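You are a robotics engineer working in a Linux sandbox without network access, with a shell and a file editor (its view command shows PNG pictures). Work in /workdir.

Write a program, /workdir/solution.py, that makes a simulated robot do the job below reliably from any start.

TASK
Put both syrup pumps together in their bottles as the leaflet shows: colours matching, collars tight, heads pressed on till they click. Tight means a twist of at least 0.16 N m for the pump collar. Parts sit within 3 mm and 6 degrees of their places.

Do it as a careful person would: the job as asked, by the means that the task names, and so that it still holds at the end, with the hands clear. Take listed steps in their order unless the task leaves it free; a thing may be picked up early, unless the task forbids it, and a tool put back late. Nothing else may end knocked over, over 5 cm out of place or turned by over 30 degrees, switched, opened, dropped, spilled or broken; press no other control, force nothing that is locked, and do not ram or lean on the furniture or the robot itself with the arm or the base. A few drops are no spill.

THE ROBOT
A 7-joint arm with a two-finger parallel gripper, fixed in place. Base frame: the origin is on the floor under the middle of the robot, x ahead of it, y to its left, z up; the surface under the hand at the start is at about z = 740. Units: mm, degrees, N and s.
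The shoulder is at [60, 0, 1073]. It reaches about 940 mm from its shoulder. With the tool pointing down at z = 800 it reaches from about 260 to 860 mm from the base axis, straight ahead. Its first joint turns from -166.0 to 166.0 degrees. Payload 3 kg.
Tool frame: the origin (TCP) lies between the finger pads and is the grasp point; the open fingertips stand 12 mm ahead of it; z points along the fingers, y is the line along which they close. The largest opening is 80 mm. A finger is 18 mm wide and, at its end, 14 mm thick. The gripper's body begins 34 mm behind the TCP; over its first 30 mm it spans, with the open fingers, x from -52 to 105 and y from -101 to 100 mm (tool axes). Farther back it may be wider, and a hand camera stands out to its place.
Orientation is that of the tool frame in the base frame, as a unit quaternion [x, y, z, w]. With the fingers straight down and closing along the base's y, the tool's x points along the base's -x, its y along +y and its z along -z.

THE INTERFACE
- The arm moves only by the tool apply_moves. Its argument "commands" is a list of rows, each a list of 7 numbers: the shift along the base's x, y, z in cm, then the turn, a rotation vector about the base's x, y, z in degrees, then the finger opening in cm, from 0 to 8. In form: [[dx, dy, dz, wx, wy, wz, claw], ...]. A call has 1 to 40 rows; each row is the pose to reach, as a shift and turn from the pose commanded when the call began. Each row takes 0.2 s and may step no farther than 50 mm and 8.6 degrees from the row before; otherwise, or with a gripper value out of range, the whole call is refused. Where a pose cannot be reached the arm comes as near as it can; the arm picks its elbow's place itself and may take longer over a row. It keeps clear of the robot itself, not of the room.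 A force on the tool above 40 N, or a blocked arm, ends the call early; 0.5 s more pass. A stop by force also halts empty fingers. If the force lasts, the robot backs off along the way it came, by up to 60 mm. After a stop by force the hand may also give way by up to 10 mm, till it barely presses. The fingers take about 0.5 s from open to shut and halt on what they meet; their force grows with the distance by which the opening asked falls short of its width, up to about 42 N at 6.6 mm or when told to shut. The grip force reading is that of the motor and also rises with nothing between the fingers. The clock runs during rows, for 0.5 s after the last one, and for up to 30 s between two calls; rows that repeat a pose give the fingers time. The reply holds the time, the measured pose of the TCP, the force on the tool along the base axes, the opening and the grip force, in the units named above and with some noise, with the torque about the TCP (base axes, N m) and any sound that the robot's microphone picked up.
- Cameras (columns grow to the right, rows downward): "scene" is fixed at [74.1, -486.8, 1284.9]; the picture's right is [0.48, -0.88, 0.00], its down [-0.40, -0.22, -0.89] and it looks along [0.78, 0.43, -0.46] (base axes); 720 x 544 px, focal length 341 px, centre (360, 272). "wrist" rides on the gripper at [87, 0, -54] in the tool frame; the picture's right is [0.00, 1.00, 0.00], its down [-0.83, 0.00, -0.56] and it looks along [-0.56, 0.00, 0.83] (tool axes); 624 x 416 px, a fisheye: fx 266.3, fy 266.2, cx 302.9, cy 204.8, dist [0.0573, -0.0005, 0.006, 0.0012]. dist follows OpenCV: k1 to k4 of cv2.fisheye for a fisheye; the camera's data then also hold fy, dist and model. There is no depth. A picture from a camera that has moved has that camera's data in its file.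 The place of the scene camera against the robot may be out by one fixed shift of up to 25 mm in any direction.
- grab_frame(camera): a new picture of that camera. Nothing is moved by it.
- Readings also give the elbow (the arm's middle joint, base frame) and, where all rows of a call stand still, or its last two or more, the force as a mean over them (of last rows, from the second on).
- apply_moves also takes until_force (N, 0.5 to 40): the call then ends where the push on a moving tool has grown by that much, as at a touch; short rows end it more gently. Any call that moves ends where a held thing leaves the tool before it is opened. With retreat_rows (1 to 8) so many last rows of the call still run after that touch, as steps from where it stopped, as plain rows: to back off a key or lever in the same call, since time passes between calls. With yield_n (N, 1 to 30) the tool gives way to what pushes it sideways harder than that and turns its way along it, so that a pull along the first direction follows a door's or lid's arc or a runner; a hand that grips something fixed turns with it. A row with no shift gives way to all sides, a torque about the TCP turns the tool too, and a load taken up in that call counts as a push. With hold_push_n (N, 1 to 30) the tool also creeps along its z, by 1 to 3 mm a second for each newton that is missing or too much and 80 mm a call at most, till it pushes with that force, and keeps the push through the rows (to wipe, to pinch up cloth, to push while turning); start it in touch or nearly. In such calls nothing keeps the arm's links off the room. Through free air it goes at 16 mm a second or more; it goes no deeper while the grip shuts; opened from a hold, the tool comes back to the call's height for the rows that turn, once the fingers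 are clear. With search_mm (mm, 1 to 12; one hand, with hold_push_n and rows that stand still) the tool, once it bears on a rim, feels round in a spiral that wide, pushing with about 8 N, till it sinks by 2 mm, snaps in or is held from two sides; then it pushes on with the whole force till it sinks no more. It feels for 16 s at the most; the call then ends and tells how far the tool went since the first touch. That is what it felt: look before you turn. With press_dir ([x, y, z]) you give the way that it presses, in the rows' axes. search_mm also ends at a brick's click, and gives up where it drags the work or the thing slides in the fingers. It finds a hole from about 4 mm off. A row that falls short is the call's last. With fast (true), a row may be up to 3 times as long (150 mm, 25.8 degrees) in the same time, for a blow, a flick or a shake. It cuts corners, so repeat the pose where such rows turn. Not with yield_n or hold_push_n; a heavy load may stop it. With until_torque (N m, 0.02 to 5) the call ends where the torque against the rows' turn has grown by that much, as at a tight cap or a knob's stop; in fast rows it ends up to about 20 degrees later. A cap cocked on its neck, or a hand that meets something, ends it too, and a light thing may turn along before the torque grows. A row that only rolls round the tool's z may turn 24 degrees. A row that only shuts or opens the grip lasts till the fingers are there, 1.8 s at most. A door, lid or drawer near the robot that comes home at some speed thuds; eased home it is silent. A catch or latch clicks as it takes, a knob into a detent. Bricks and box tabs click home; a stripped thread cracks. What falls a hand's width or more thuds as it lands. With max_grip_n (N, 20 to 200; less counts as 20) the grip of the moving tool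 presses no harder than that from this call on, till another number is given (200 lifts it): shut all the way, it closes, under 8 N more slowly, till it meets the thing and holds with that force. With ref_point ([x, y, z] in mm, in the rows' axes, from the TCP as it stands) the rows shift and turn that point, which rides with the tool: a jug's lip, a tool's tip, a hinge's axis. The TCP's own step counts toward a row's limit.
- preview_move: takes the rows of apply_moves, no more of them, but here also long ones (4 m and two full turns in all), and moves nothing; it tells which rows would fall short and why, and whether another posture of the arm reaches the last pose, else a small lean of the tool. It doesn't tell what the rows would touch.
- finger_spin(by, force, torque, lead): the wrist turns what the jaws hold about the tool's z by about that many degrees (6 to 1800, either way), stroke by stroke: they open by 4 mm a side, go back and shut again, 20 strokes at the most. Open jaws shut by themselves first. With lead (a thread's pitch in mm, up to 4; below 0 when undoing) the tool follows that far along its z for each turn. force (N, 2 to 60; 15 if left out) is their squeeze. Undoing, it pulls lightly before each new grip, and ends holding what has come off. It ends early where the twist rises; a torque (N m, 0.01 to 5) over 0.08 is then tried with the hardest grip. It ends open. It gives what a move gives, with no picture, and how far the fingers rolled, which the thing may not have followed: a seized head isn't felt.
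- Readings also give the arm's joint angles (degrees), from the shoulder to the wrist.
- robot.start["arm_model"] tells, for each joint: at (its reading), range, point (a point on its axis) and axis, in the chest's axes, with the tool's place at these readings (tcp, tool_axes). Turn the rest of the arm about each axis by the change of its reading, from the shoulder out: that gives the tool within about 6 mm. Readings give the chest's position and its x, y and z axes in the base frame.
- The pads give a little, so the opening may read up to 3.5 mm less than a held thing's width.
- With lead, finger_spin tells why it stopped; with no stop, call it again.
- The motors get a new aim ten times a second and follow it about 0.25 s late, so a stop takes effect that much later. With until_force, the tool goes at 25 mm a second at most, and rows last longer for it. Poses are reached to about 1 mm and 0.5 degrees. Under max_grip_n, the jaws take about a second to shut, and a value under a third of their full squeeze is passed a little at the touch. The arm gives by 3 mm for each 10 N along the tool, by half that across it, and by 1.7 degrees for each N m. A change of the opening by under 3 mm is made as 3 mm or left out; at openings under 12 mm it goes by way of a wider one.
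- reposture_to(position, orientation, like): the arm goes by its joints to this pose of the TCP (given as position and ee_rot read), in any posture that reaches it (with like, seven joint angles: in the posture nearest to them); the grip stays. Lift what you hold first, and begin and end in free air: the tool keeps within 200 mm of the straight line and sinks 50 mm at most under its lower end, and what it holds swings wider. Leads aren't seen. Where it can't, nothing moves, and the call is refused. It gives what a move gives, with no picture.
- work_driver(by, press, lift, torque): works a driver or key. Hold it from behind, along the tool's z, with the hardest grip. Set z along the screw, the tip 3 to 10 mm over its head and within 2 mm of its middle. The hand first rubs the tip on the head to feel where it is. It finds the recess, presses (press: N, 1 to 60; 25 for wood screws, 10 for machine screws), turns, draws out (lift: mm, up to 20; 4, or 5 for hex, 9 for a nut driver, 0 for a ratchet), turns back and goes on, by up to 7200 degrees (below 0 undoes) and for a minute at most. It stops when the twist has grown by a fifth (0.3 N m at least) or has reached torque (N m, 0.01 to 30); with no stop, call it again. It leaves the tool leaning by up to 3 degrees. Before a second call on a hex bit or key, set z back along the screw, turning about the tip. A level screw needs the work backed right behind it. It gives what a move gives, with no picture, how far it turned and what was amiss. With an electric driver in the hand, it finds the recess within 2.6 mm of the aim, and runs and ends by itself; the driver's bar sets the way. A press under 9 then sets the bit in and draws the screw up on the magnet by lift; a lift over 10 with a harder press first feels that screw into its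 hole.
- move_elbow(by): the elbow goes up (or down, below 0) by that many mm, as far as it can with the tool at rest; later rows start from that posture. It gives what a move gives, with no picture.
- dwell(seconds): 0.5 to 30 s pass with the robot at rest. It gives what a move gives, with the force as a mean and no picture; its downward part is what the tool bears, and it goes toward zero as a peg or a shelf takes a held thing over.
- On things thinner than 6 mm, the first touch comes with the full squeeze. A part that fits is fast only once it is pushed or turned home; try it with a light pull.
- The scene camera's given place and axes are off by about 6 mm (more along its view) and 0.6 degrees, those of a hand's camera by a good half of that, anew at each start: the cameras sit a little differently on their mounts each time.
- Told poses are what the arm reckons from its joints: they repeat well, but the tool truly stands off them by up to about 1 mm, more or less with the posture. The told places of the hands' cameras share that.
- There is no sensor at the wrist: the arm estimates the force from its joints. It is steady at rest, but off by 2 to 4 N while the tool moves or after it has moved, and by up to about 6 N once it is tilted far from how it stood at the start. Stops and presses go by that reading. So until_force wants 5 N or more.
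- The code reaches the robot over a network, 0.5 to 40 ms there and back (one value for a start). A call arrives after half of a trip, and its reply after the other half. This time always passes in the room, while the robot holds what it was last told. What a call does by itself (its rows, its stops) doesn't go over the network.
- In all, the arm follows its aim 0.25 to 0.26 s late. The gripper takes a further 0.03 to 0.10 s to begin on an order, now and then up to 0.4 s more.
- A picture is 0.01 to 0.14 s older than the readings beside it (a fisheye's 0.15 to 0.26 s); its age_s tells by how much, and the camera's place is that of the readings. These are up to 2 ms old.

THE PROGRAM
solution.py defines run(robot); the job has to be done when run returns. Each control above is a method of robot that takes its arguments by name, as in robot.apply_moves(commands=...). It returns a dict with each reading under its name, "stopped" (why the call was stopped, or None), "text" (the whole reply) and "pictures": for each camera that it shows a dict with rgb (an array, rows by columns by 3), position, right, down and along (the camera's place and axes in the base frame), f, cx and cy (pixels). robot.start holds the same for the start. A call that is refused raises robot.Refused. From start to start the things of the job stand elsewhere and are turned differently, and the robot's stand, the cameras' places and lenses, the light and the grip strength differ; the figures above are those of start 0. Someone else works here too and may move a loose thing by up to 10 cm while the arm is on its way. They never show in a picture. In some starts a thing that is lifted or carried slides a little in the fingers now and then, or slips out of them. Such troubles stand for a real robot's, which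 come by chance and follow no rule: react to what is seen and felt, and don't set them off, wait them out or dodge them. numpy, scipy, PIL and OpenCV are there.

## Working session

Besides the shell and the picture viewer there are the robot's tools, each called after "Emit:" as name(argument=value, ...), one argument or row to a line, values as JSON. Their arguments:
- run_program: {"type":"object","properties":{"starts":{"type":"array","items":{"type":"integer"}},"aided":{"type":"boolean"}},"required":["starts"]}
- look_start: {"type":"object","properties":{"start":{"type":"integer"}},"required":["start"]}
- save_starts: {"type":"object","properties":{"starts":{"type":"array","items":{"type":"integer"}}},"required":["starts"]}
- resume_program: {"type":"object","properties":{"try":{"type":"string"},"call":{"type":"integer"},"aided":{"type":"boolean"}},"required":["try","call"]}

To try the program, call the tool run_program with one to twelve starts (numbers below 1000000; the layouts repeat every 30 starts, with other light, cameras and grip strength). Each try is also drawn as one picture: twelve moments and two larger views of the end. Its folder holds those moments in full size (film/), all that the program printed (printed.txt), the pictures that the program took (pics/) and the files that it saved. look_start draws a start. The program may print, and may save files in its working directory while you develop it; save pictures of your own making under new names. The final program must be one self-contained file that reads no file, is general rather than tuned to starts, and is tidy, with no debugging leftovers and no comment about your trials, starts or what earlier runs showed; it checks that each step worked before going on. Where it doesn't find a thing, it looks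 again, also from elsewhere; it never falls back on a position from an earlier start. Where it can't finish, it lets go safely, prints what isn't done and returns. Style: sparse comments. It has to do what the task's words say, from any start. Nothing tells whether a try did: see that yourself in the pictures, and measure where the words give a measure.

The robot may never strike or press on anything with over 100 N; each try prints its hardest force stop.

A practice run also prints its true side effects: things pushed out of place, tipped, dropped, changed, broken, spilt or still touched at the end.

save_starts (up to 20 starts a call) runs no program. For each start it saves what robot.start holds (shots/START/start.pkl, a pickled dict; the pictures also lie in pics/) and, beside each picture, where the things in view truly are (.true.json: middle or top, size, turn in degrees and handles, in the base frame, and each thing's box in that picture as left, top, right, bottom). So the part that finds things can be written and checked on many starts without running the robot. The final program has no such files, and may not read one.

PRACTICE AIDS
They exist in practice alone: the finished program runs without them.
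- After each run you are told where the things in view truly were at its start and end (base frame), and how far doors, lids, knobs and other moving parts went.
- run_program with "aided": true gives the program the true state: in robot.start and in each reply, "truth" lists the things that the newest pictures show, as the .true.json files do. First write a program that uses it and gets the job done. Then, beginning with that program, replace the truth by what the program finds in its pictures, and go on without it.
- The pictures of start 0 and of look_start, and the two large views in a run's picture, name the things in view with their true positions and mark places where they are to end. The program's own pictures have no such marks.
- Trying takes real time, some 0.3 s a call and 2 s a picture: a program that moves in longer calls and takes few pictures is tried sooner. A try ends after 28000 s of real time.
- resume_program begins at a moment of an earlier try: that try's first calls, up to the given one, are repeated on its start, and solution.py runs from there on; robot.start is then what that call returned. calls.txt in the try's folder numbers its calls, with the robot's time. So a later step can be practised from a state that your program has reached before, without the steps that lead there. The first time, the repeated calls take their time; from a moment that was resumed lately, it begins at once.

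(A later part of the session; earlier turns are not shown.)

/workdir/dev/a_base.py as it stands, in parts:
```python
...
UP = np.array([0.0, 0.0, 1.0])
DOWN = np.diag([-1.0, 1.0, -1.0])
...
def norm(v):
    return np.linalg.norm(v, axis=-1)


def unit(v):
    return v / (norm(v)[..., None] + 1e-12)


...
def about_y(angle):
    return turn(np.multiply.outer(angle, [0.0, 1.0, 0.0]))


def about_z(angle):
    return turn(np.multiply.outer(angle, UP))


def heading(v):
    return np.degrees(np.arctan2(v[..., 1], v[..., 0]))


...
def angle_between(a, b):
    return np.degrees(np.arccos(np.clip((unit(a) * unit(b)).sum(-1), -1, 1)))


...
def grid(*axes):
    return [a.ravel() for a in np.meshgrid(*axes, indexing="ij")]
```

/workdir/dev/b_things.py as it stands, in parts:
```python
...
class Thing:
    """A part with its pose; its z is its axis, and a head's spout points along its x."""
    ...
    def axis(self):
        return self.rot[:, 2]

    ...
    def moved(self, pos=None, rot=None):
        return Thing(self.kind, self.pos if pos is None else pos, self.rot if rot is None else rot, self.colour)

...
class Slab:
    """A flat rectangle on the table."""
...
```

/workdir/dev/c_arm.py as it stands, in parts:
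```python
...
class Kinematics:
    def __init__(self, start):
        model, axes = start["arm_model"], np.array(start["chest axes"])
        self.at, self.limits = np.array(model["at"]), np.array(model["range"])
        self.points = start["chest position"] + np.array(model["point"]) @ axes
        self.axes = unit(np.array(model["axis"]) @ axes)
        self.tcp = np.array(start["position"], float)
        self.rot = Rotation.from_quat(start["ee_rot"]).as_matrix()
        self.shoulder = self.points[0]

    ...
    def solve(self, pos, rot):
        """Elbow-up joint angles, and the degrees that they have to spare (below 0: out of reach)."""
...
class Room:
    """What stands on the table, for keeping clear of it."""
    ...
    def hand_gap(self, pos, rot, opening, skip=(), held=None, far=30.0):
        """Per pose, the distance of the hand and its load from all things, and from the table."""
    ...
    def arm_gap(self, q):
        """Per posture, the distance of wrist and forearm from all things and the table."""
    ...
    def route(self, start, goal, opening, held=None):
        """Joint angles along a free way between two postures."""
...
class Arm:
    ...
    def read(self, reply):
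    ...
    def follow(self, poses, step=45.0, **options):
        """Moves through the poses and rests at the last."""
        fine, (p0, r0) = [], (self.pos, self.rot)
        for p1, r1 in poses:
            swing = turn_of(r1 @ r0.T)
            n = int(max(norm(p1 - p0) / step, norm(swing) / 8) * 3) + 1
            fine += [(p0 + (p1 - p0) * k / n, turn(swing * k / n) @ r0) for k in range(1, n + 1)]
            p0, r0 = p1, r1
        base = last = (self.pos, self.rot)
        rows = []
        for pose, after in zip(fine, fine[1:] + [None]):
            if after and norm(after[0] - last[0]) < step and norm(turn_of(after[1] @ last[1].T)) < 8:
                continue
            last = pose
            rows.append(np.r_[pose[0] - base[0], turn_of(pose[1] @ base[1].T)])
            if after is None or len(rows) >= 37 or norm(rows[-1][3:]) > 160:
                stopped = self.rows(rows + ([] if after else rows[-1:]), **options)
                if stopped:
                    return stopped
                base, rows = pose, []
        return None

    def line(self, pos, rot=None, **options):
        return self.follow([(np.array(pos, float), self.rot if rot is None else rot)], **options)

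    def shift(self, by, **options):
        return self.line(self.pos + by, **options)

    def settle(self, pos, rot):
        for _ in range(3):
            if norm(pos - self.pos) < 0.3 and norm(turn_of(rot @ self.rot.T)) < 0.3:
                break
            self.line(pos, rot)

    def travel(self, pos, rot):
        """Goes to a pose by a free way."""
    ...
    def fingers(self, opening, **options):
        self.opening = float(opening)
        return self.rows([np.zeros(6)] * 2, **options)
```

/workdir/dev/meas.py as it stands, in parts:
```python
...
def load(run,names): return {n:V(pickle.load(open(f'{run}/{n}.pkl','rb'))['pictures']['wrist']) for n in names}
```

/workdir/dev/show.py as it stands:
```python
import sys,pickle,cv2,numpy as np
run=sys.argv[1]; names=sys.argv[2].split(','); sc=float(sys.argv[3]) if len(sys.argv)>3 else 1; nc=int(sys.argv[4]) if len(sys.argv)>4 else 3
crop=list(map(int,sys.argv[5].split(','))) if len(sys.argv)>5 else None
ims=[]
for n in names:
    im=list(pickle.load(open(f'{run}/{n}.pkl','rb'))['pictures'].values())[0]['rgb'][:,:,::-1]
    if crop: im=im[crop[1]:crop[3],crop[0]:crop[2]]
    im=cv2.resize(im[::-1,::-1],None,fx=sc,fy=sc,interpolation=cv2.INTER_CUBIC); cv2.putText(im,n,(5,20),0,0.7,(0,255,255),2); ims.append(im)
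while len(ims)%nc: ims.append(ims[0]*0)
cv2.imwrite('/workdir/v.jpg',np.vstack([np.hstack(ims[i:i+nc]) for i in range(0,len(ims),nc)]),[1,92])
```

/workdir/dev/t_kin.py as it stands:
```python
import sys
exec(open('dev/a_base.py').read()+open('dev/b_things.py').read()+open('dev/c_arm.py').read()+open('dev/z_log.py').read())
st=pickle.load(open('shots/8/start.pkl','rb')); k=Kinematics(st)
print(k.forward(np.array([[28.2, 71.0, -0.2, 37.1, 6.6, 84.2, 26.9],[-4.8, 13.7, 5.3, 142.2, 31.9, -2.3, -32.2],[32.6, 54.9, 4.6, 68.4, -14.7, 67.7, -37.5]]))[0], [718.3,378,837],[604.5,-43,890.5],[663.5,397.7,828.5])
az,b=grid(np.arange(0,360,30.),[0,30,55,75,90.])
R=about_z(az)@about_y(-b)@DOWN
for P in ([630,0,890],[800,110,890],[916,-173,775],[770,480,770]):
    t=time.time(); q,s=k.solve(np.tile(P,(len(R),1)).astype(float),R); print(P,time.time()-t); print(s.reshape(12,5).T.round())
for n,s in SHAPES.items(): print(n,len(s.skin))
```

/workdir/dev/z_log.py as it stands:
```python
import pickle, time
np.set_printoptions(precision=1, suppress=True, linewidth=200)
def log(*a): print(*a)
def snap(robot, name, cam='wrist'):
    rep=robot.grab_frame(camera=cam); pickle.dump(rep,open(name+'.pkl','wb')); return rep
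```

```bash
cd /workdir; cat > dev/e_plan.py <<'EOF'
# ---------------------------------------------------------------- grasps

# width in the fingers, heights along the axis at which to hold, leans of the tool against the axis
GRIPS = {
    "barrel": (23.6, (-15, -22, -29), range(45, 101, 5)),
    "spring": (15.4, (27,), range(-45, 101, 5)),
    "plunger": (11.0, (42,), range(-45, 101, 5)),
    "collar": (43.0, (25,), range(-35, 36, 5)),
    "head": (34.0, (18,), range(-35, 36, 5)),
}
RUN_IN = 40.0


class Grasp:
    def __init__(self, pos, rot, opening, cost):
        self.pos, self.rot, self.opening, self.cost = pos, rot, opening, cost

    def holds(self, part):
        """The part's pose in the tool frame."""
        return part.moved((part.pos - self.pos) @ self.rot, self.rot.T @ part.rot)


def posture_cost(room, pos, rot):
    q, spare = room.kin.solve(pos, rot)
    gap = room.arm_gap(q)
    cost = np.maximum(0, 20 - spare) / 4 + np.maximum(0, 45 - gap) / 10
    return np.where((spare > 3) & (gap > 8), cost, np.inf), q


def placings(room, held, spot, yaws, rise):
    """Tool poses that set the held part upright on a spot, with their costs."""
    rot = about_z(yaws) @ held.rot.T
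    pos = spot - rot @ held.pos
    cost = posture_cost(room, pos, rot)[0] + posture_cost(room, pos + rise * UP, rot)[0] / 2
    ok = np.isfinite(cost)
    if ok.any():
        stack = [t for t in room.things if norm((t.middle - spot)[:2]) < 8 and t.kind != "bottle"]
        gap = room.hand_gap(pos[ok], rot[ok], GRIPS[held.kind][0] + 14, skip=stack)[0]
        cost[ok] += np.where(gap < 0, np.inf, (30 - gap) / 10)
    return pos, rot, cost


def grasps(room, part):
    """Ways to take the part, the best first."""
    width, heights, leans = GRIPS[part.kind]
    if part.kind == "head":
        spins = np.array([0.0, 180.0])
    elif abs(part.axis[2]) < 0.7:
        spins = heading(UP @ part.rot) + np.add.outer([0, 180], np.arange(-24.0, 25, 8)).ravel()
    else:
        spins = np.arange(0.0, 360, 10)
    spin, lean, height = grid(spins, np.array(leans, float), heights)
    rot = part.rot @ about_z(spin) @ about_y(-lean) @ DOWN
    tilt = angle_between(rot[:, :, 2], -UP)
    keep = (tilt < 51) & (np.abs(rot[:, 2, 1]) < 0.45)
    rot, lean, height, tilt = rot[keep], lean[keep], height[keep], tilt[keep]
    pos = part.pos + height[:, None] * part.axis
    if not len(pos):
        return []
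    cost = posture_cost(room, pos, rot)[0] + tilt / 25 + 12 * np.abs(rot[:, 2, 1]) + (heights[0] - height) / 7
    keep = np.isfinite(cost)
    found = []
    for room_each_side in (9, 6, 3.5):
        if not keep.any():
            break
        opening = width + 2 * room_each_side
        p, r = pos[keep], rot[keep]
        rise = np.maximum(0, 1.2 - room.hand_gap(p, r, opening, skip=[part], far=0)[1])
        p = p + rise[:, None] * unit(UP - r[:, 2, 1:2] * r[:, :, 1])
        gap = np.minimum(room.hand_gap(p, r, opening, skip=[part], far=10)[0],
                         room.hand_gap(p - 15 * r[:, :, 2], r, opening, skip=[part], far=10)[0])
        total = cost[keep] + (10 - gap) / 2 + (9 - room_each_side) / 2 + rise / 4
        for i in np.flatnonzero((gap > 1) & (rise < 10.5)):
            found.append(Grasp(p[i], r[i], opening, total[i]))
            found[-1].lean = lean[keep][i]
        keep[np.flatnonzero(keep)[gap > 6]] = False
    return sorted(found, key=lambda g: g.cost)


def best_grasp(room, part, spot, yaws, rise):
    """The grasp that suits both the taking and the placing; without a spot, the taking alone."""
    place_cost, ranked = {}, []
    for grasp in grasps(room, part):
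        key = (grasp.lean, len(yaws) == 1 and grasp.rot[:, 0] @ part.rot[:, 0] > 0)
        if key not in place_cost:
            place_cost[key] = 0 if spot is None else \
                placings(room, grasp.holds(part), spot, yaws, rise)[2].min() + abs(grasp.lean) / 12
        ranked.append((grasp.cost + place_cost[key], len(ranked), grasp))
    for cost, _, grasp in sorted(ranked)[:150]:
        steps = np.array([1, 2, 3, 4.0])[:, None] / 4
        way = np.vstack([grasp.pos - RUN_IN * steps * grasp.rot[:, 2], grasp.pos + 70 * steps * UP])
        rot = np.tile(grasp.rot, (len(way), 1, 1))
        if np.isfinite(cost) and room.hand_gap(way, rot, grasp.opening, skip=[part])[0].min() > 1 \
                and np.isfinite(posture_cost(room, way, rot)[0]).all():
            log("grasp", part, "cost %.1f/%.1f" % (cost, grasp.cost), "lean", grasp.lean, "open", grasp.opening, grasp.pos, grasp.rot[:, 2] * 10, grasp.rot[:, 0] * 10)
            return grasp
    return None


EOF
cat > dev/m1.py <<'EOF'
def frame(az,tilt): return about_z(az)@about_y(tilt)
def setup(robot):
    room=Room(Kinematics(robot.start)); T={}
    T['G']=Thing('bottle',[631.6,-42.7,866],colour='green'); T['R']=Thing('bottle',[754.5,-32.4,866],colour='red')
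    R=frame(-99.7,85.5); T['b']=Thing('barrel',np.array([660,378,761])+47*R[:,2],R)
    T['s']=Thing('spring',[715,319,749]); T['s2']=Thing('spring',[835,317,749])
    T['p']=Thing('plunger',[456.2,301.8,740],colour='green')
    T['c']=Thing('collar',[630,-280,744]); T['c2']=Thing('collar',[630,-380,744])
    T['h']=Thing('head',[760,-280,744],about_z(180.),'green'); T['h2']=Thing('head',[760,-380,744],about_z(180.),'red')
    for i,y in enumerate((200,300)):
        T['t%d'%i]=Thing('tube',[770,y,749]); T['u%d'%i]=Thing('cup',[685,y,749]); T['v%d'%i]=Thing('socket',[600,y,749])
    room.things=list(T.values()); room.board=Slab([690,250],0.,(300,280),749); room.tray=Slab([690,-330],0.,(300,280),753)
    room.leaflet=Slab([950,-40],180.,(193,420),1005)
    return room,T
YAWS=np.arange(0,360,10.)
def pick(arm,room,part,spot,rise,name,yaws=YAWS):
    g=best_grasp(room,part,spot,yaws,rise)
    arm.opening=g.opening
    arm.travel(g.pos-40*g.rot[:,2],g.rot); snap(arm.robot,name+'_pre')
    arm.line(g.pos,g.rot,until_force=8,step=10); arm.settle(g.pos,g.rot)
    snap(arm.robot,name+'_at')
    g.pos,g.rot=arm.pos,arm.rot
    arm.fingers(0); print(arm.reply['text'])
    arm.held=g.holds(part); room.things.remove(part)
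    arm.shift(70*UP); snap(arm.robot,name+'_held')
    pos,rot,cost=placings(room,arm.held,spot,yaws,rise); i=np.argmin(cost); print('place',cost)
    arm.travel(pos[i]+rise*UP,rot[i]); snap(arm.robot,name+'_hover')
    return pos[i],rot[i]
def drop(arm,name,w):
    snap(arm.robot,name+'_in'); arm.fingers(w); print(arm.reply['text']); arm.held=None; snap(arm.robot,name+'_rel')
    arm.shift(-30*arm.rot[:,2]); arm.shift(30*UP); r=snap(arm.robot,name+'_out')
    print([(t['name'],t['centre'],t['tilt']) for t in r['truth'] if t['centre'][2]>790])
def run(robot):
    room,T=setup(robot); arm=Arm(robot,room); N=T['G'].pos
    arm.shift(40*UP)
    p,r=pick(arm,room,T['b'],N+32*UP,90,'b')
    arm.line(p+30*UP,r); arm.settle(p+30*UP,r); snap(robot,'b_low')
    arm.line(p,r,until_force=7,step=5); drop(arm,'b',38)
    room.things.append(Thing('barrel',N))
    p,r=pick(arm,room,T['s'],N+2*UP,30,'s')
    arm.settle(p+16*UP,r); snap(robot,'s_low')
    arm.line(p,r,until_force=6,step=5); drop(arm,'s',26)
    p,r=pick(arm,room,T['p'],N-8*UP,40,'p')
    arm.settle(p+26*UP,r); snap(robot,'p_low')
    arm.line(p,r,until_force=6,step=5); drop(arm,'p',24)
EOF
cat dev/a_base.py dev/b_things.py dev/c_arm.py dev/e_plan.py dev/z_log.py dev/m1.py > solution.py
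cat > dev/t_plan.py <<'EOF'
exec(open('solution.py').read())
class Rb: start=pickle.load(open('shots/8/start.pkl','rb'))
room,T=setup(Rb); N=T['G'].pos
for k,dz,rise in (('b',32,90),('s',2,30),('p',-8,40),('c',0,50)):
    t=time.time(); g=best_grasp(room,T[k],N+dz*UP,YAWS,rise); print(time.time()-t)
    q=room.kin.solve((g.pos-40*g.rot[:,2])[None],g.rot[None])[0][0]
    t=time.time(); print(len(room.route(np.array(Rb.start['joint angles']),q,g.opening)),time.time()-t)
EOF
python3 dev/t_plan.py
```

```text
grasp barrel cost 14.6/6.7 lean 65.0 open 41.6 [653.7 346.7 770.2] [ 1.8  3.2 -9.3] [1.  9.3 3.5]
1.5738492012023926
25 0.05089163780212402
grasp spring cost 3.2/0.9 lean -10.0 open 33.4 [715. 319. 776.] [ 1.6  0.6 -9.8] [9.3 3.4 1.7]
6.835596561431885
33 0.05248761177062988
grasp green plunger cost 0.9/0.0 lean 0.0 open 29.0 [456.2 301.8 782. ] [  0.   0. -10.] [-9.4 -3.4  0. ]
1.7565457820892334
14 0.04160952568054199
grasp collar cost 1.3/0.0 lean 0.0 open 61.0 [ 630. -280.  769.] [  0.   0. -10.] [-9.4 -3.4  0. ]
2.395021915435791
26 0.06128716468811035
```

Emit:
run_program(
  starts=[8],
  aided=true,
)

```text
start 8: the program ran to its end; ended at 91 s after 73 calls; force stops 0; side effects: none; picture: runs/006_start8/film.png
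truly, at the start (base frame, mm): syrup stand middle [693.0, -38.0, 803.0], turned -175.0 degrees; pump barrel middle [660.0, 378.0, 761.0], turned -10.0 degrees; pump spring middle [715.0, 319.0, 764.0], turned -55.0 degrees; red plunger middle [556.0, 75.0, 747.0], turned -177.0 degrees; pump barrel middle [833.0, 268.0, 762.0], turned 78.0 degrees; green plunger middle [456.0, 302.0, 765.0], turned 166.0 degrees; pump collar middle [630.0, -280.0, 760.0], turned -90.0 degrees; red pump head middle [745.0, -380.0, 756.0], turned -90.0 degrees; pump collar middle [630.0, -380.0, 760.0], turned -90.0 degrees; green pump head middle [745.0, -280.0, 756.0], turned -90.0 degrees; drying board middle [690.0, 250.0, 782.0], turned -90.0 degrees
truly, at the end (base frame, mm): syrup stand middle [693.0, -38.0, 803.0], turned -175.0 degrees; pump barrel middle [632.0, -43.0, 819.0], turned -158.0 degrees; red plunger middle [556.0, 75.0, 747.0], turned -177.0 degrees; pump barrel middle [833.0, 268.0, 762.0], turned 78.0 degrees; green plunger middle [631.0, -43.0, 893.0], turned -144.0 degrees; pump collar middle [630.0, -280.0, 760.0], turned -90.0 degrees; red pump head middle [745.0, -380.0, 756.0], turned -90.0 degrees; pump collar middle [630.0, -380.0, 760.0], turned -90.0 degrees; green pump head middle [745.0, -280.0, 756.0], turned -90.0 degrees; syrup pump leaflet middle [950.0, -40.0, 873.0], turned -90.0 degrees; pump tray middle [690.0, -330.0, 746.0], turned -90.0 degrees; drying board middle [690.0, 250.0, 782.0], turned -90.0 degrees
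ol's z of: [140.0, -270.0]
chest position: [-0.1, 0.0, 1073.2]
chest axes: [[1.0, 0.0, 0.0], [0.0, 1.0, 0.0], [0.0, 0.0, 1.0]]
rows 3 [ 0.  0. 70.  0.  0.  0.] {} -> [455.7 302.4 852.2] [ 0.2  1.2 -0.5] 10.4 None [ 15.7  15.2  20.5 137.7 -10.5  28.6  25. ] 79.8 None
place [0.8 0.8 0.8 0.8 0.8 0.8 0.8 0.8 0.8 0.8 0.8 0.8 0.8 0.8 0.8 0.8 0.8 2.7 6.5 inf inf inf 7.1 3.3 0.8 0.8 0.8 0.8 0.8 0.8 0.8 0.8 0.8 0.8 0.8 0.8]
rows 14 [ 175.4 -343.9   87.9   -0.     0.    50. ] {} -> [631.3 -41.8 940. ] [ 0.1 -0.6  0.6] 10.4 None [-16.2  14.1  12.4 121.1  -4.5  45.5 -70.4] 83.3 None
  travel planned [ -4.  14.  -0. 121.  -0.  45. -74.] got [-16.  14.  12. 121.  -4.  46. -70.] miss [ 0.2 -0.3 -0.1]
rows 2 [ -0.2   0.3 -13.9   0.1  -0.1   0.4] {} -> [631.3 -41.1 925.3] [1.2 0.1 0.9] 10.4 None [-16.   15.6  12.2 121.5  -5.1  43.7 -70.5] 84.2 None
rows 2 [-0.2 -0.4  0.8  0.  -0.2 -0.1] {} -> [631.1 -41.4 926.6] [ 0.8  0.4 -0.4] 10.4 None [-16.3  15.4  12.4 121.6  -4.4  43.6 -71.1] 85.1 None
rows 2 [ 0.  -0.1 -0.5 -0.3  0.1 -0.1] {} -> [631.2 -41.5 926.1] [0.2 0.7 0.4] 10.4 None [-16.   15.3  12.2 121.8  -5.3  43.1 -70.3] 86.1 None
rows 7 [ -0.1  -0.  -26.    0.4   0.3  -0.1] {'until_force': 6} -> [631.4 -41.7 909.6] [ 0.2 -0.8  2.5] 10.4 stopped in row 5: the force on the tool changed by as much as was asked; the commanded pose now lies on the row's line, as far along as the tool got [-15.9  17.3  11.9 121.8  -5.6  41.7 -70.2] 87.7 None
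rows 2 [0. 0. 0. 0. 0. 0.] {} -> [631.4 -41.6 909.6] [ 0.2 -0.9  1.8] 24.4 None [-15.9  17.3  11.9 121.8  -5.6  41.7 -70.2] 88.8 None
clock: 88.8
position: [631.4, -41.6, 909.6]
ee_rot: [-0.573, 0.82, 0.001, -0.004]
contact_force: [0.2, -0.9, 1.8]
mean force: [0.18, -0.89, 1.92]
torque: [0.23, -0.03, 0.05]
width: 24.4
finger_force: 0.1
joint angles: [-15.9, 17.3, 11.9, 121.8, -5.6, 41.7, -70.2]
elbow: [228.9, -30.1, 1350.9]
joints allow a turn about the tool's z of: [200.0, -170.0]
chest position: [-0.1, 0.0, 1073.2]
chest axes: [[1.0, 0.0, 0.0], [0.0, 1.0, 0.0], [0.0, 0.0, 1.0]]
rows 2 [ 0.2  0.1 30.   0.   0.   0. ] {} -> [631.4 -41.5 940.4] [ 0.7 -0.3  0.5] 24.4 None [-16.2  14.2  12.4 121.   -4.5  45.5 -70.9] 89.8 None
rows 2 [ 0.  0. 30.  0.  0.  0.] {} -> [631.2 -41.6 969.6] [ 0.7 -1.   0.4] 24.4 None [-16.3  11.5  12.6 119.9  -3.6  49.3 -71.5] 90.7 None
[('syrup stand', [693.0, -38.0, 803.0], 0), ('pump barrel', [632.0, -43.0, 819.0], 0), ('green plunger', [631.0, -43.0, 893.0], 0), ('syrup pump leaflet', [950.0, -40.0, 873.0], 0)]
```

```bash
cd /workdir; grep -E "^(rows|  travel|grasp|\[\()" runs/006_start8/printed.txt | cut -c1-230 | head -48; python3 dev/show.py runs/006_start8 b_pre,b_held,b_hover,b_low,b_in,b_out,s_pre,s_held,s_low,s_out,p_low,p_out 1 3
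```

```text
rows 2 [ 0.  0. 40.  0.  0.  0.] {} -> [ 508.   212.2 1125.2] [ 0.  -1.6 -1.3] 80.0 None [ 24.7 -10.9   0.6 122.8   0.   68.2  25.2] 1.0 None
grasp barrel cost 14.6/6.7 lean 65.0 open 41.6 [653.7 346.7 770.2] [ 1.8  3.2 -9.3] [1.  9.3 3.5]
rows 16 [ 138.4  121.5 -317.9   23.3    8.   -96.5] {} -> [647.1 333.5 807.1] [-1.4  0.4  1.5] 42.0 None [ 29.6  39.2   1.2 108.5  37.3  16.6  93.8] 6.3 None
  travel planned [ 28.  39.   3. 109.  36.  16.  95.] got [ 30.  39.   1. 108.  37.  17.  94.] miss [ 0.7 -0.2 -0.2]
rows 5 [  6.6  13.2 -36.9   0.1  -0.2   0.1] {'until_force': 8} -> [653.8 347.1 769.8] [ 0.2 -0.6  0.5] 42.0 None [ 29.1  45.6   2.8 103.6  38.1  14.5  92.7] 8.7 None
rows 2 [-0.1 -0.4  0.4 -0.2  0.1  0. ] {} -> [653.5 346.7 770.3] [-0.2  0.9  0.9] 42.0 None [ 29.8  45.4   2.1 103.8  37.7  14.5  93.4] 9.6 None
rows 2 [ 0.2  0.  -0.1  0.3  0.2 -0. ] {} -> [653.5 346.4 770.7] [-1.2  0.5  1.2] 42.0 None [ 29.5  45.4   2.3 103.6  37.8  15.1  93.3] 10.5 None
rows 2 [ 0.2  0.3 -0.5  0.1 -0.3 -0.1] {} -> [654.  347.2 770.6] [-0.7  0.2  0.5] 42.0 None [ 29.2  45.5   2.9 103.8  38.2  14.   92.7] 11.4 None
rows 2 [0. 0. 0. 0. 0. 0.] {} -> [654.  347.2 770.5] [-0.6  0.2  0.6] 22.4 None [ 29.2  45.5   2.8 103.7  38.2  14.   92.7] 12.6 None
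rows 3 [ 0.  0. 70.  0.  0.  0.] {} -> [653.  346.7 840.3] [ 0.   0.7 -1.1] 22.4 None [ 32.3  36.5  -1.3 107.6  35.5  19.6  97.1] 13.7 None
rows 23 [  35.1 -270.5  114.2   34.2  -73.   145. ] {} -> [688.6  76.8 953.8] [ 0.9  3.1 -1.3] 22.4 None [-23.3  50.1  30.1  70.5  14.3  97.9 -74.9] 19.2 None
rows 10 [ -51.4 -123.9   18.5   43.5  -23.8   35.2] {} -> [637.5 -47.5 972.4] [ 1.4  3.5 -0.1] 22.4 None [ -38.1   59.1   40.2   61.5    7.   120.3 -134.5] 21.7 None
  travel planned [ -15.   53.    0.   59.   30.  126. -150.] got [ -38.   59.   40.   62.    7.  120. -134.] miss [ 0.8  0.2 -0.6]
rows 3 [ -0.8  -0.2 -59.4   0.1   0.2   0.2] {} -> [636.3 -47.9 913.5] [ 1.2  3.6 -0.2] 22.4 None [ -37.2   63.4   38.5   62.1    4.6  116.5 -137.3] 22.9 None
rows 2 [ 0.4  0.2 -0.5 -0.1 -0.2  0.2] {} -> [636.8 -47.9 912.5] [ 1.5  4.3 -1.6] 22.4 None [ -37.1   63.5   38.5   61.9    4.6  116.5 -137.3] 23.8 None
rows 2 [-0.1  0.2  0.5 -0.1 -0.2  0.2] {} -> [636.6 -47.7 913.4] [ 0.8  2.6 -2.2] 22.4 None [ -37.    63.2   38.5   62.1    4.2  116.4 -137.7] 24.7 None
rows 2 [ 0.1  0.  -0.4  0.1  0.2 -0.4] {} -> [636.7 -47.7 913.5] [ 0.7  2.6 -2.2] 22.4 None [ -37.    63.2   38.5   62.1    4.2  116.4 -137.7] 25.6 None
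rows 8 [  0.    0.  -30.5   0.1   0.2  -0.4] {'until_force': 7} -> [637.1 -47.6 894.2] [ 1.9  3.8 -2. ] 22.4 stopped in row 6: the force on the tool changed by as much as was asked; the commanded pose now lies on the row's line, a
rows 2 [0. 0. 0. 0. 0. 0.] {} -> [637.2 -47.7 894.3] [ 1.9  3.7 -1.9] 37.6 None [ -36.6   65.2   37.9   61.3    3.8  115.6 -138. ] 28.5 None
rows 2 [ 20.3 -18.1  12.7   0.    0.    0. ] {} -> [657.1 -65.6 907. ] [ 0.7  4.6 -2.7] 37.6 None [ -32.1   72.    37.2   44.2    3.1  124.6 -137. ] 29.5 None
rows 2 [ 0.  0. 30.  0.  0.  0.] {} -> [657.4 -65.1 937.6] [ 2.   4.2 -2.7] 37.6 None [ -32.6   69.6   38.    44.5    4.4  126.4 -135.4] 30.4 None
[('syrup stand', [693.0, -38.0, 803.0], 0), ('pump barrel', [632.0, -43.0, 819.0], 0), ('syrup pump leaflet', [950.0, -40.0, 873.0], 0)]
grasp spring cost 3.2/0.9 lean -10.0 open 33.4 [715. 319. 776.] [ 1.6  0.6 -9.8] [9.3 3.4 1.7]
rows 19 [  51.1  381.7 -122.2  -14.6  -76.8   52.6] {} -> [708.1 316.2 815.1] [-0.1  0.5  0.7] 33.6 None [  -3.1   52.8   34.7   90.5  -43.8   40.  -149.1] 41.1 None
  travel planned [  26.   45.   -0.   93.   -2.   32. -172.] got [  -3.   53.   35.   90.  -44.   40. -149.] miss [-0.4 -0.4 -0.3]
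rows 5 [  6.9   2.8 -39.1  -0.1  -0.2  -0. ] {'until_force': 8} -> [714.9 318.6 775.4] [-0.4 -0.9  0.7] 33.6 None [  -0.9   58.    32.4   86.5  -45.2   38.3 -148.9] 43.5 None
rows 2 [ 0.1  0.4  0.6 -0.1 -0.2 -0. ] {} -> [715.3 319.7 776.7] [-0.7 -0.8 -0.7] 33.6 None [  -1.6   58.4   33.5   86.4  -47.3   38.8 -147.7] 44.4 None
rows 2 [-0.3 -0.7 -0.7  0.2  0.3 -0.1] {} -> [714.9 318.6 775.5] [ 0.1 -1.   1.8] 33.6 None [  -1.9   58.5   33.7   86.6  -47.2   38.4 -147.9] 45.3 None
rows 2 [ 0.1  0.4  0.5 -0.2  0.1 -0.1] {} -> [714.9 318.7 775.6] [ 0.  -0.9  1.8] 33.6 None [  -2.    58.5   33.7   86.6  -47.2   38.4 -147.9] 46.2 None
rows 2 [0. 0. 0. 0. 0. 0.] {} -> [715.5 319.4 776. ] [ 0.  -1.7  1.4] 14.4 None [  -1.6   58.6   33.6   86.2  -47.    38.9 -147.6] 47.4 None
rows 3 [ 0.  0. 70.  0.  0.  0.] {} -> [715.  319.3 846.2] [ 0.1 -1.4 -0.8] 14.4 None [  -4.5   51.3   37.6   89.2  -43.4   43.6 -149.5] 48.5 None
rows 22 [ -22.5 -204.9   56.    13.5    5.1 -161.8] {} -> [693.1 114.6 903. ] [ 1.1  0.7 -0.1] 14.4 None [ -0.9  28.1  12.4 106.1  -9.8  46.3 -20.7] 53.7 None
rows 21 [ -60.8 -157.4   22.4    9.3   10.2 -146.8] {} -> [632.1 -43.4 924.5] [-1.6 -0.1  0.9] 14.4 None [  0.8  15.   -7.2 122.8  18.2  41.6  89.8] 58.4 None
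  travel planned [ -6.  15.   0. 123.  15.  41.  92.] got [  1.  15.  -7. 123.  18.  42.  90.] miss [ 0.3 -0.4 -0.1]
rows 2 [ -0.3   0.4 -13.9  -0.2   0.1  -0.5] {} -> [631.1 -42.6 911.1] [-0.9  2.1  1.5] 14.4 None [  1.1  16.3  -7.2 123.3  18.3  39.8  90.6] 59.4 None
rows 2 [ 0.7 -0.4 -0.5  0.3 -0.2  0.4] {} -> [632.2 -43.2 910. ] [0.6 0.1 2. ] 14.4 None [  0.8  16.5  -6.9 123.2  19.1  39.7  89.4] 60.3 None
rows 2 [-0.4  0.2  0.6 -0.3  0.  -0.1] {} -> [632.2 -43.4 911.1] [0.3 0.9 1.2] 14.4 None [  0.8  16.4  -6.9 123.1  19.   39.9  89.5] 61.2 None
rows 5 [ -0.4   0.4 -16.5  -0.3   0.   -0.1] {'until_force': 6} -> [631.4 -42.3 893.9] [ 0.5 -0.6  0.7] 14.4 None [  1.1  18.1  -6.8 123.8  19.3  37.1  89.7] 62.8 None
rows 2 [0. 0. 0. 0. 0. 0.] {} -> [631.5 -42.4 893.9] [ 0.5 -0.6  0.8] 26.4 None [  1.1  18.1  -6.8 123.8  19.3  37.1  89.7] 64.0 None
rows 2 [-1.9 -4.7 29.6  0.   0.   0. ] {} -> [629.9 -46.7 924.1] [-0.3  0.  -1. ] 26.4 None [  1.2  14.6  -7.7 123.6  17.6  40.7  90.8] 64.9 None
rows 2 [ 0.  0. 30.  0.  0.  0.] {} -> [629.8 -47.1 954.1] [ 0.5  0.5 -0.3] 26.4 None [  1.5  11.6  -8.3 122.8  16.   44.3  92.4] 65.8 None
[('syrup stand', [693.0, -38.0, 803.0], 0), ('pump barrel', [632.0, -43.0, 819.0], 0), ('pump spring', [632.0, -43.0, 853.0], 0), ('syrup pump leaflet', [950.0, -40.0, 873.0], 0)]
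grasp green plunger cost 0.9/0.0 lean 0.0 open 29.0 [456.2 301.8 782. ] [  0.   0. -10.] [-9.4 -3.4  0. ]
rows 19 [-173.6  348.9 -132.1   -8.9   -8.4  130. ] {} -> [455.6 302.  822.2] [ 0.1 -0.2 -0.7] 29.6 None [ 19.9  19.4  15.8 137.  -13.   25.2  26.5] 72.3 None
  travel planned [ 37.  19.  -0. 138.  -0.  24.  17.] got [ 20.  19.  16. 137. -13.  25.  26.] miss [-0.6  0.2  0.2]
rows 6 [  0.6  -0.2 -40.2   0.5  -0.1  -0.3] {'until_force': 8} -> [456.4 301.5 781.9] [-0.7  0.2  1.7] 29.6 None [ 20.3  25.8  14.3 135.8 -18.4  20.   30.4] 74.7 None
rows 2 [-0.2  0.3  0.1 -0.   0.1 -0. ] {} -> [456.4 301.4 781.9] [-0.7  0.2  1.7] 29.6 None [ 20.3  25.8  14.3 135.8 -18.4  20.   30.4] 75.6 None
rows 2 [-0.2  0.4  0.1 -0.   0.1 -0. ] {} -> [456.4 301.4 781.9] [-0.8  0.2  1.7] 29.6 None [ 20.3  25.8  14.3 135.8 -18.4  20.   30.4] 76.5 None
```

View /workdir/v.jpg

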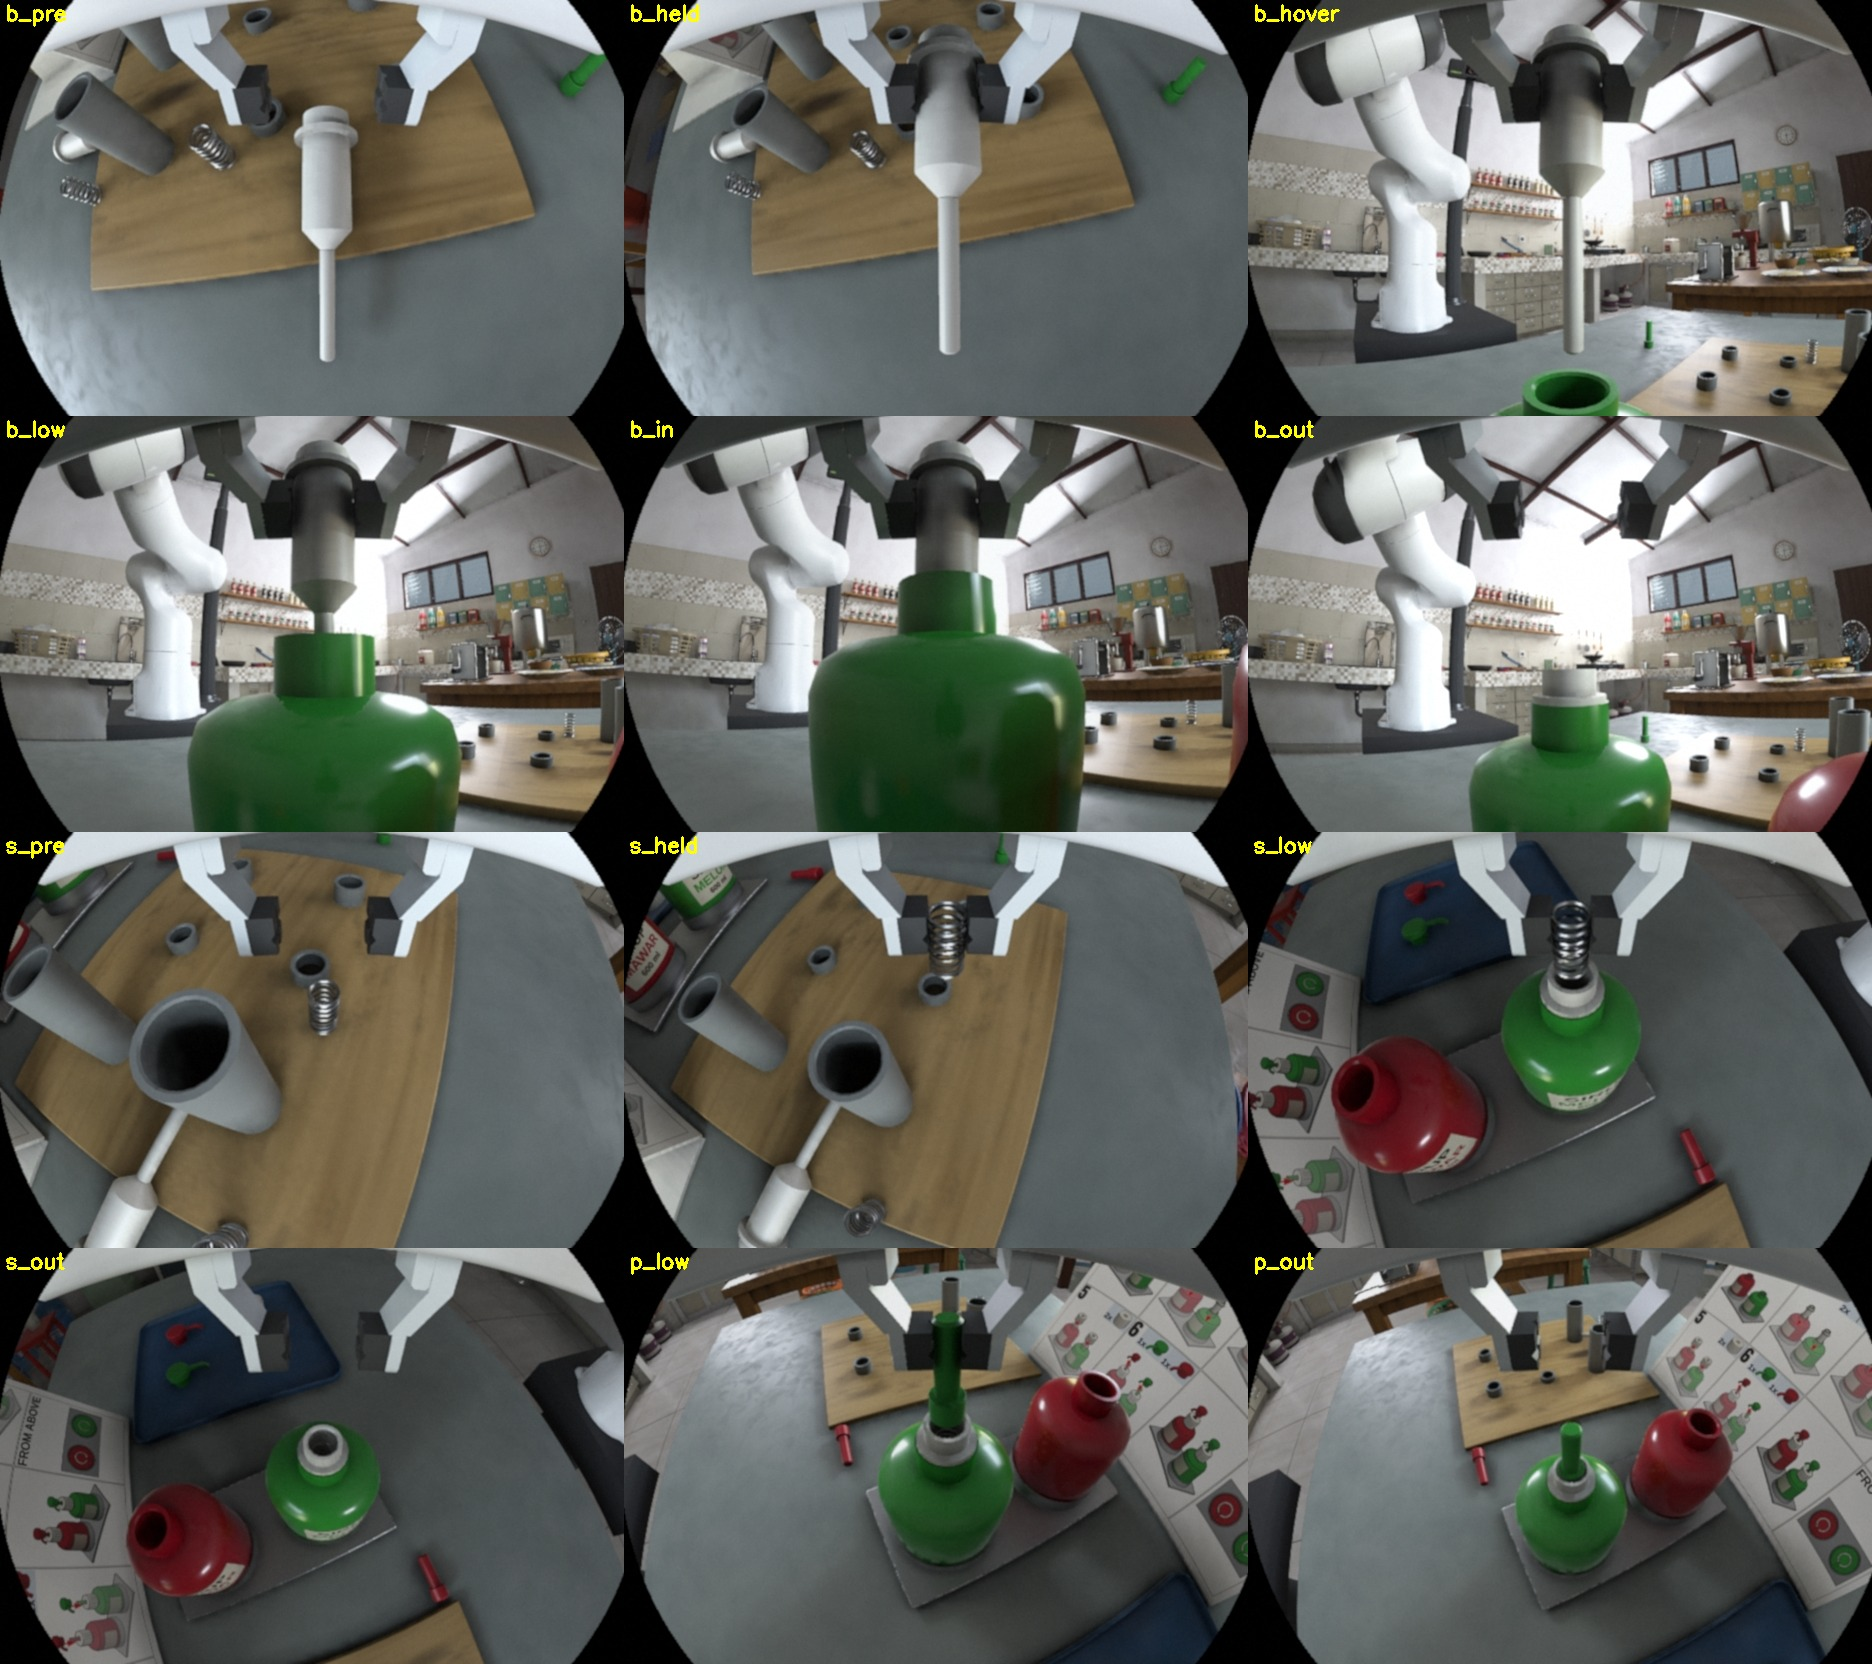

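```bash
cd /workdir; tail -2 runs/006_start8/calls.txt; sed -i 's/"collar": (43.0, (25,)/"collar": (43.0, (35,)/' dev/e_plan.py
python3 - <<'EOF'
s=open('dev/m1.py').read().split('def run(robot)')[0]
s+='''
def tr(arm,name):
    r=snap(arm.robot,name); print(name,[(t['name'],t['centre'],t['tilt'],t['yaw']) for t in r['truth'] if t['centre'][2]>790])
def short(r): print('   ',' | '.join(l for l in r['text'].split('\\n') if not l.startswith(('chest','elbow','joints allow','ee_rot'))))
def run(robot):
    room,T=setup(robot); arm=Arm(robot,room); N=T['G'].pos
    for k in 'bsp': room.things.remove(T[k])
    room.things+= [Thing('barrel',N),Thing('plunger',N+2*UP)]
    q=room.kin.solve(np.array([[630,-200,1000.]]),DOWN[None])[0][0]
    t=time.time(); r=arm.read(robot.reposture_to(position=[630,-200,1000.],orientation=[0,1,0,0],like=list(map(float,q)))); print(q,time.time()-t); short(r)
    p,r=pick(arm,room,T['c'],N-17*UP,75,'c')
    arm.line(p+45*UP,r); tr(arm,'c_low')
    arm.line(p,r,until_force=7,step=5); short(arm.reply); tr(arm,'c_touch')
    for k in range(4):
        rep=arm.read(robot.finger_spin(by=360,force=20,torque=0.25,lead=3)); short(rep); tr(arm,'c_spin%d'%k)
        if 'tight' in rep['text'] or 'rose' in rep['text']: break
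'''
open('dev/m2.py','w').write(s)
EOF
cat dev/a_base.py dev/b_things.py dev/c_arm.py dev/e_plan.py dev/z_log.py dev/m2.py > solution.py
```

```text
72 90.7 s apply_moves
73 90.7 s grab_frame
```

Emit:
resume_program(
  try="006_start8",
  call=73,
  aided=true,
)

```text
start 8: the program crashed; ended at 110 s after 13 calls; force stops 0; side effects: syrup collar0 is still touched; picture: runs/007_start8/film.png
truly, at the start (base frame, mm): syrup stand middle [693.0, -38.0, 803.0], turned -175.0 degrees; pump barrel middle [660.0, 378.0, 761.0], turned -10.0 degrees; pump spring middle [715.0, 319.0, 764.0], turned -55.0 degrees; red plunger middle [556.0, 75.0, 747.0], turned -177.0 degrees; pump barrel middle [833.0, 268.0, 762.0], turned 78.0 degrees; green plunger middle [456.0, 302.0, 765.0], turned 166.0 degrees; pump collar middle [630.0, -280.0, 760.0], turned -90.0 degrees; red pump head middle [745.0, -380.0, 756.0], turned -90.0 degrees; pump collar middle [630.0, -380.0, 760.0], turned -90.0 degrees; green pump head middle [745.0, -280.0, 756.0], turned -90.0 degrees; drying board middle [690.0, 250.0, 782.0], turned -90.0 degrees
truly, at the end (base frame, mm): syrup stand middle [693.0, -38.0, 803.0], turned -175.0 degrees; red plunger middle [556.0, 75.0, 747.0], turned -177.0 degrees; pump collar middle [726.0, -370.0, 785.0], turned -32.0 degrees; red pump head middle [768.0, -437.0, 756.0], turned 43.0 degrees; pump collar middle [629.0, -379.0, 760.0], turned -90.0 degrees; green pump head middle [745.0, -280.0, 756.0], turned -90.0 degrees; pump tray middle [689.0, -330.0, 746.0], turned -90.0 degrees; syrup pump leaflet middle [950.0, -40.0, 873.0], turned -90.0 degrees
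61.2 None [-48.7  43.6  23.3 105.2 -27.6  36.9 -28.8] 101.3 None
rows 2 [-0.3  0.2 -0.1  0.3 -0.2 -0.2] {} -> [ 630.1 -280.5  779.1] [-0.3  0.1  1.1] 61.2 None [-49.   43.6  23.5 105.3 -27.2  36.8 -28.9] 102.2 None
rows 2 [-0.1  0.5 -0.1 -0.1  0.1  0.3] {} -> [ 630.5 -279.5  779. ] [0.  0.6 1. ] 61.2 None [-49.   43.7  23.6 105.3 -27.3  36.8 -29.2] 103.2 None
rows 2 [-0.5 -0.5  0.  -0.1  0.1 -0.1] {} -> [ 629.2 -280.1  778.8] [ 0.5 -0.3 -0.5] 61.2 None [-48.7  43.5  23.2 105.4 -27.6  36.8 -28.9] 104.1 None
rows 2 [0. 0. 0. 0. 0. 0.] {} -> [ 629.1 -280.2  778.7] [ 0.6 -0.3 -0.5] 41.6 None [-48.7  43.5  23.2 105.4 -27.6  36.8 -28.9] 105.2 None
clock: 105.2
position: [629.1, -280.2, 778.7]
ee_rot: [-0.176, 0.984, -0.002, -0.002]
contact_force: [0.6, -0.3, -0.5]
mean force: [0.56, -0.36, -0.51]
torque: [0.1, -0.21, -0.02]
width: 41.6
finger_force: 28.5
joint angles: [-48.7, 43.5, 23.2, 105.4, -27.6, 36.8, -28.9]
elbow: [264.1, -183.0, 1250.1]
joints allow a turn about the tool's z of: [200.0, -200.0]
chest position: [-0.1, 0.0, 1073.2]
chest axes: [[1.0, 0.0, 0.0], [0.0, 1.0, 0.0], [0.0, 0.0, 1.0]]
rows 3 [ 0.  0. 70.  0.  0.  0.] {} -> [ 628.8 -279.9  848.5] [-0.2 -0.5 -0.5] 41.6 None [-52.5  35.9  28.2 107.3 -24.6  42.9 -30.7] 106.4 None
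place [1.7 1.7 1.7 1.7 1.7 1.7 1.7 1.7 3.  4.7 5.9 6.3 5.8 4.4 2.7 1.7 1.7 1.7 1.7 1.7 1.7 1.7 4.5 7.1 inf inf inf inf inf inf inf inf inf inf inf 1.7]
rows 23 [ 35.1 212.1  90.8   1.4   1.7 163.8] {} -> [ 757.2 -391.8  784.2] [ 0.  -0.1  3.3] 41.2 None [-37.3  81.9  27.5  29.9 -30.   72.3 -88.6] 108.5 None
rows 2 [-31.5  25.1  19.5   1.1  -1.1   6.2] {} -> [ 726.3 -366.   801.8] [ 0.6 -0.7  0.4] 41.2 None [-48.3  63.8  30.9  65.7 -32.   58.7 -87.2] 109.9 None
  travel planned [ -34.   -8.   -0.  127.    0.   61. -155.] got [-48.  64.  31.  66. -32.  59. -87.] miss [  93.9 -323.3 -157. ]
Traceback (most recent call last):
  File "solution.py", line 531, in run
    p,r=pick(arm,room,T['c'],N-17*UP,75,'c')
        ~~~~^^^^^^^^^^^^^^^^^^^^^^^^^^^^^^^^
  File "solution.py", line 515, in pick
    arm.travel(pos[i]+rise*UP,rot[i]); snap(arm.robot,name+'_hover')
    ~~~~~~~~~~^^^^^^^^^^^^^^^^^^^^^^^
  File "solution.py", line 378, in travel
    raise Trouble("the arm fell short")
<run_path>.Trouble: the arm fell short
```

```bash
cd /workdir; head -8 runs/007_start8/printed.txt | cut -c1-330; grep -A3 "^place" runs/007_start8/printed.txt | cut -c1-100 | tail -1; ls runs/007_start8/ runs/006_start8 | head -20; cat runs/007_start8/calls.txt | tail -14
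```

```text
[  0.3  61.4  -0.1  30.   -0.1 104.6  70. ] 1.8331396579742432
    clock: 93.0 | position: [629.4, -199.9, 1000.2] | contact_force: [-0.1, 0.7, 1.6] | torque: [0.08, 0.05, -0.05] | width: 24.4 | finger_force: 0.0 | joint angles: [-54.4, 16.8, 37.5, 111.4, -12.2, 55.7, -11.1]
grasp collar cost 1.7/0.0 lean 0.0 open 61.0 [ 630. -280.  779.] [  0.   0. -10.] [-9.4 -3.4  0. ]
rows 15 [   0.6  -80.1 -181.2   -0.1    0.1   20.1] {} -> [ 630.3 -280.   818.8] [ 0.1 -0.9  1.1] 61.2 None [-50.9  39.1  26.1 106.7 -25.4  39.9 -30.2] 98.9 None
  travel planned [-2. 32.  0. 94. -0. 54. 48.] got [-51.  39.  26. 107. -25.  40. -30.] miss [ 0.3  0.  -0.2]
rows 5 [ -0.3   0.  -39.8  -0.    0.1  -0. ] {'until_force': 8} -> [ 630.3 -280.2  779.1] [-0.2 -0.5  2. ] 61.2 None [-48.7  43.6  23.3 105.2 -27.6  36.9 -28.8] 101.3 None
rows 2 [-0.3  0.2 -0.1  0.3 -0.2 -0.2] {} -> [ 630.1 -280.5  779.1] [-0.3  0.1  1.1] 61.2 None [-49.   43.6  23.5 105.3 -27.2  36.8 -28.9] 102.2 None
rows 2 [-0.1  0.5 -0.1 -0.1  0.1  0.3] {} -> [ 630.5 -279.5  779. ] [0.  0.6 1. ] 61.2 None [-49.   43.7  23.6 105.3 -27.3  36.8 -29.2] 103.2 None
  travel planned [ -34.   -8.   -0.  127.    0.   61. -155.] got [-48.  64.  31.  66. -32.  59. -87.
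runs/006_start8:
b_at.pkl
b_held.pkl
b_hover.pkl
b_in.pkl
b_low.pkl
b_out.pkl
b_pre.pkl
b_rel.pkl
calls.txt
film
film.png
p_at.pkl
p_held.pkl
p_hover.pkl
p_in.pkl
p_low.pkl
p_out.pkl
p_pre.pkl
p_rel.pkl
73 90.7 s grab_frame
74 93.0 s reposture_to
75 98.9 s apply_moves
76 99.0 s grab_frame
77 101.3 s apply_moves
78 102.2 s apply_moves
79 103.2 s apply_moves
80 104.1 s apply_moves
81 104.1 s grab_frame
82 105.2 s apply_moves
83 106.4 s apply_moves
84 106.4 s grab_frame
85 108.5 s apply_moves
86 109.9 s apply_moves
```

```bash
cd /workdir; python3 - <<'EOF'
s=open('dev/c_arm.py').read()
s=s.replace('''        self.tcp = np.array(start["position"], float)
        self.rot = Rotation.from_quat(start["ee_rot"]).as_matrix()
''','''        self.tcp = start["chest position"] + np.array(model["tcp"]) @ axes
        self.rot = Rotation.from_matrix((np.array(model["tool_axes"]) @ axes).T).as_matrix()
''')
s=s.replace('''                if stopped:
                    return stopped
''','''                if stopped or norm(self.pos - pose[0]) > 12:
                    return stopped or "fell short"
''')
open('dev/c_arm.py','w').write(s)
EOF
python3 dev/t_kin.py | head -3; cat dev/a_base.py dev/b_things.py dev/c_arm.py dev/e_plan.py dev/z_log.py dev/m2.py > solution.py
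```

```text
[[718.5 377.  837.3]
 [605.  -43.6 891. ]
 [663.8 397.1 828.8]] [718.3, 378, 837] [604.5, -43, 890.5] [663.5, 397.7, 828.5]
```

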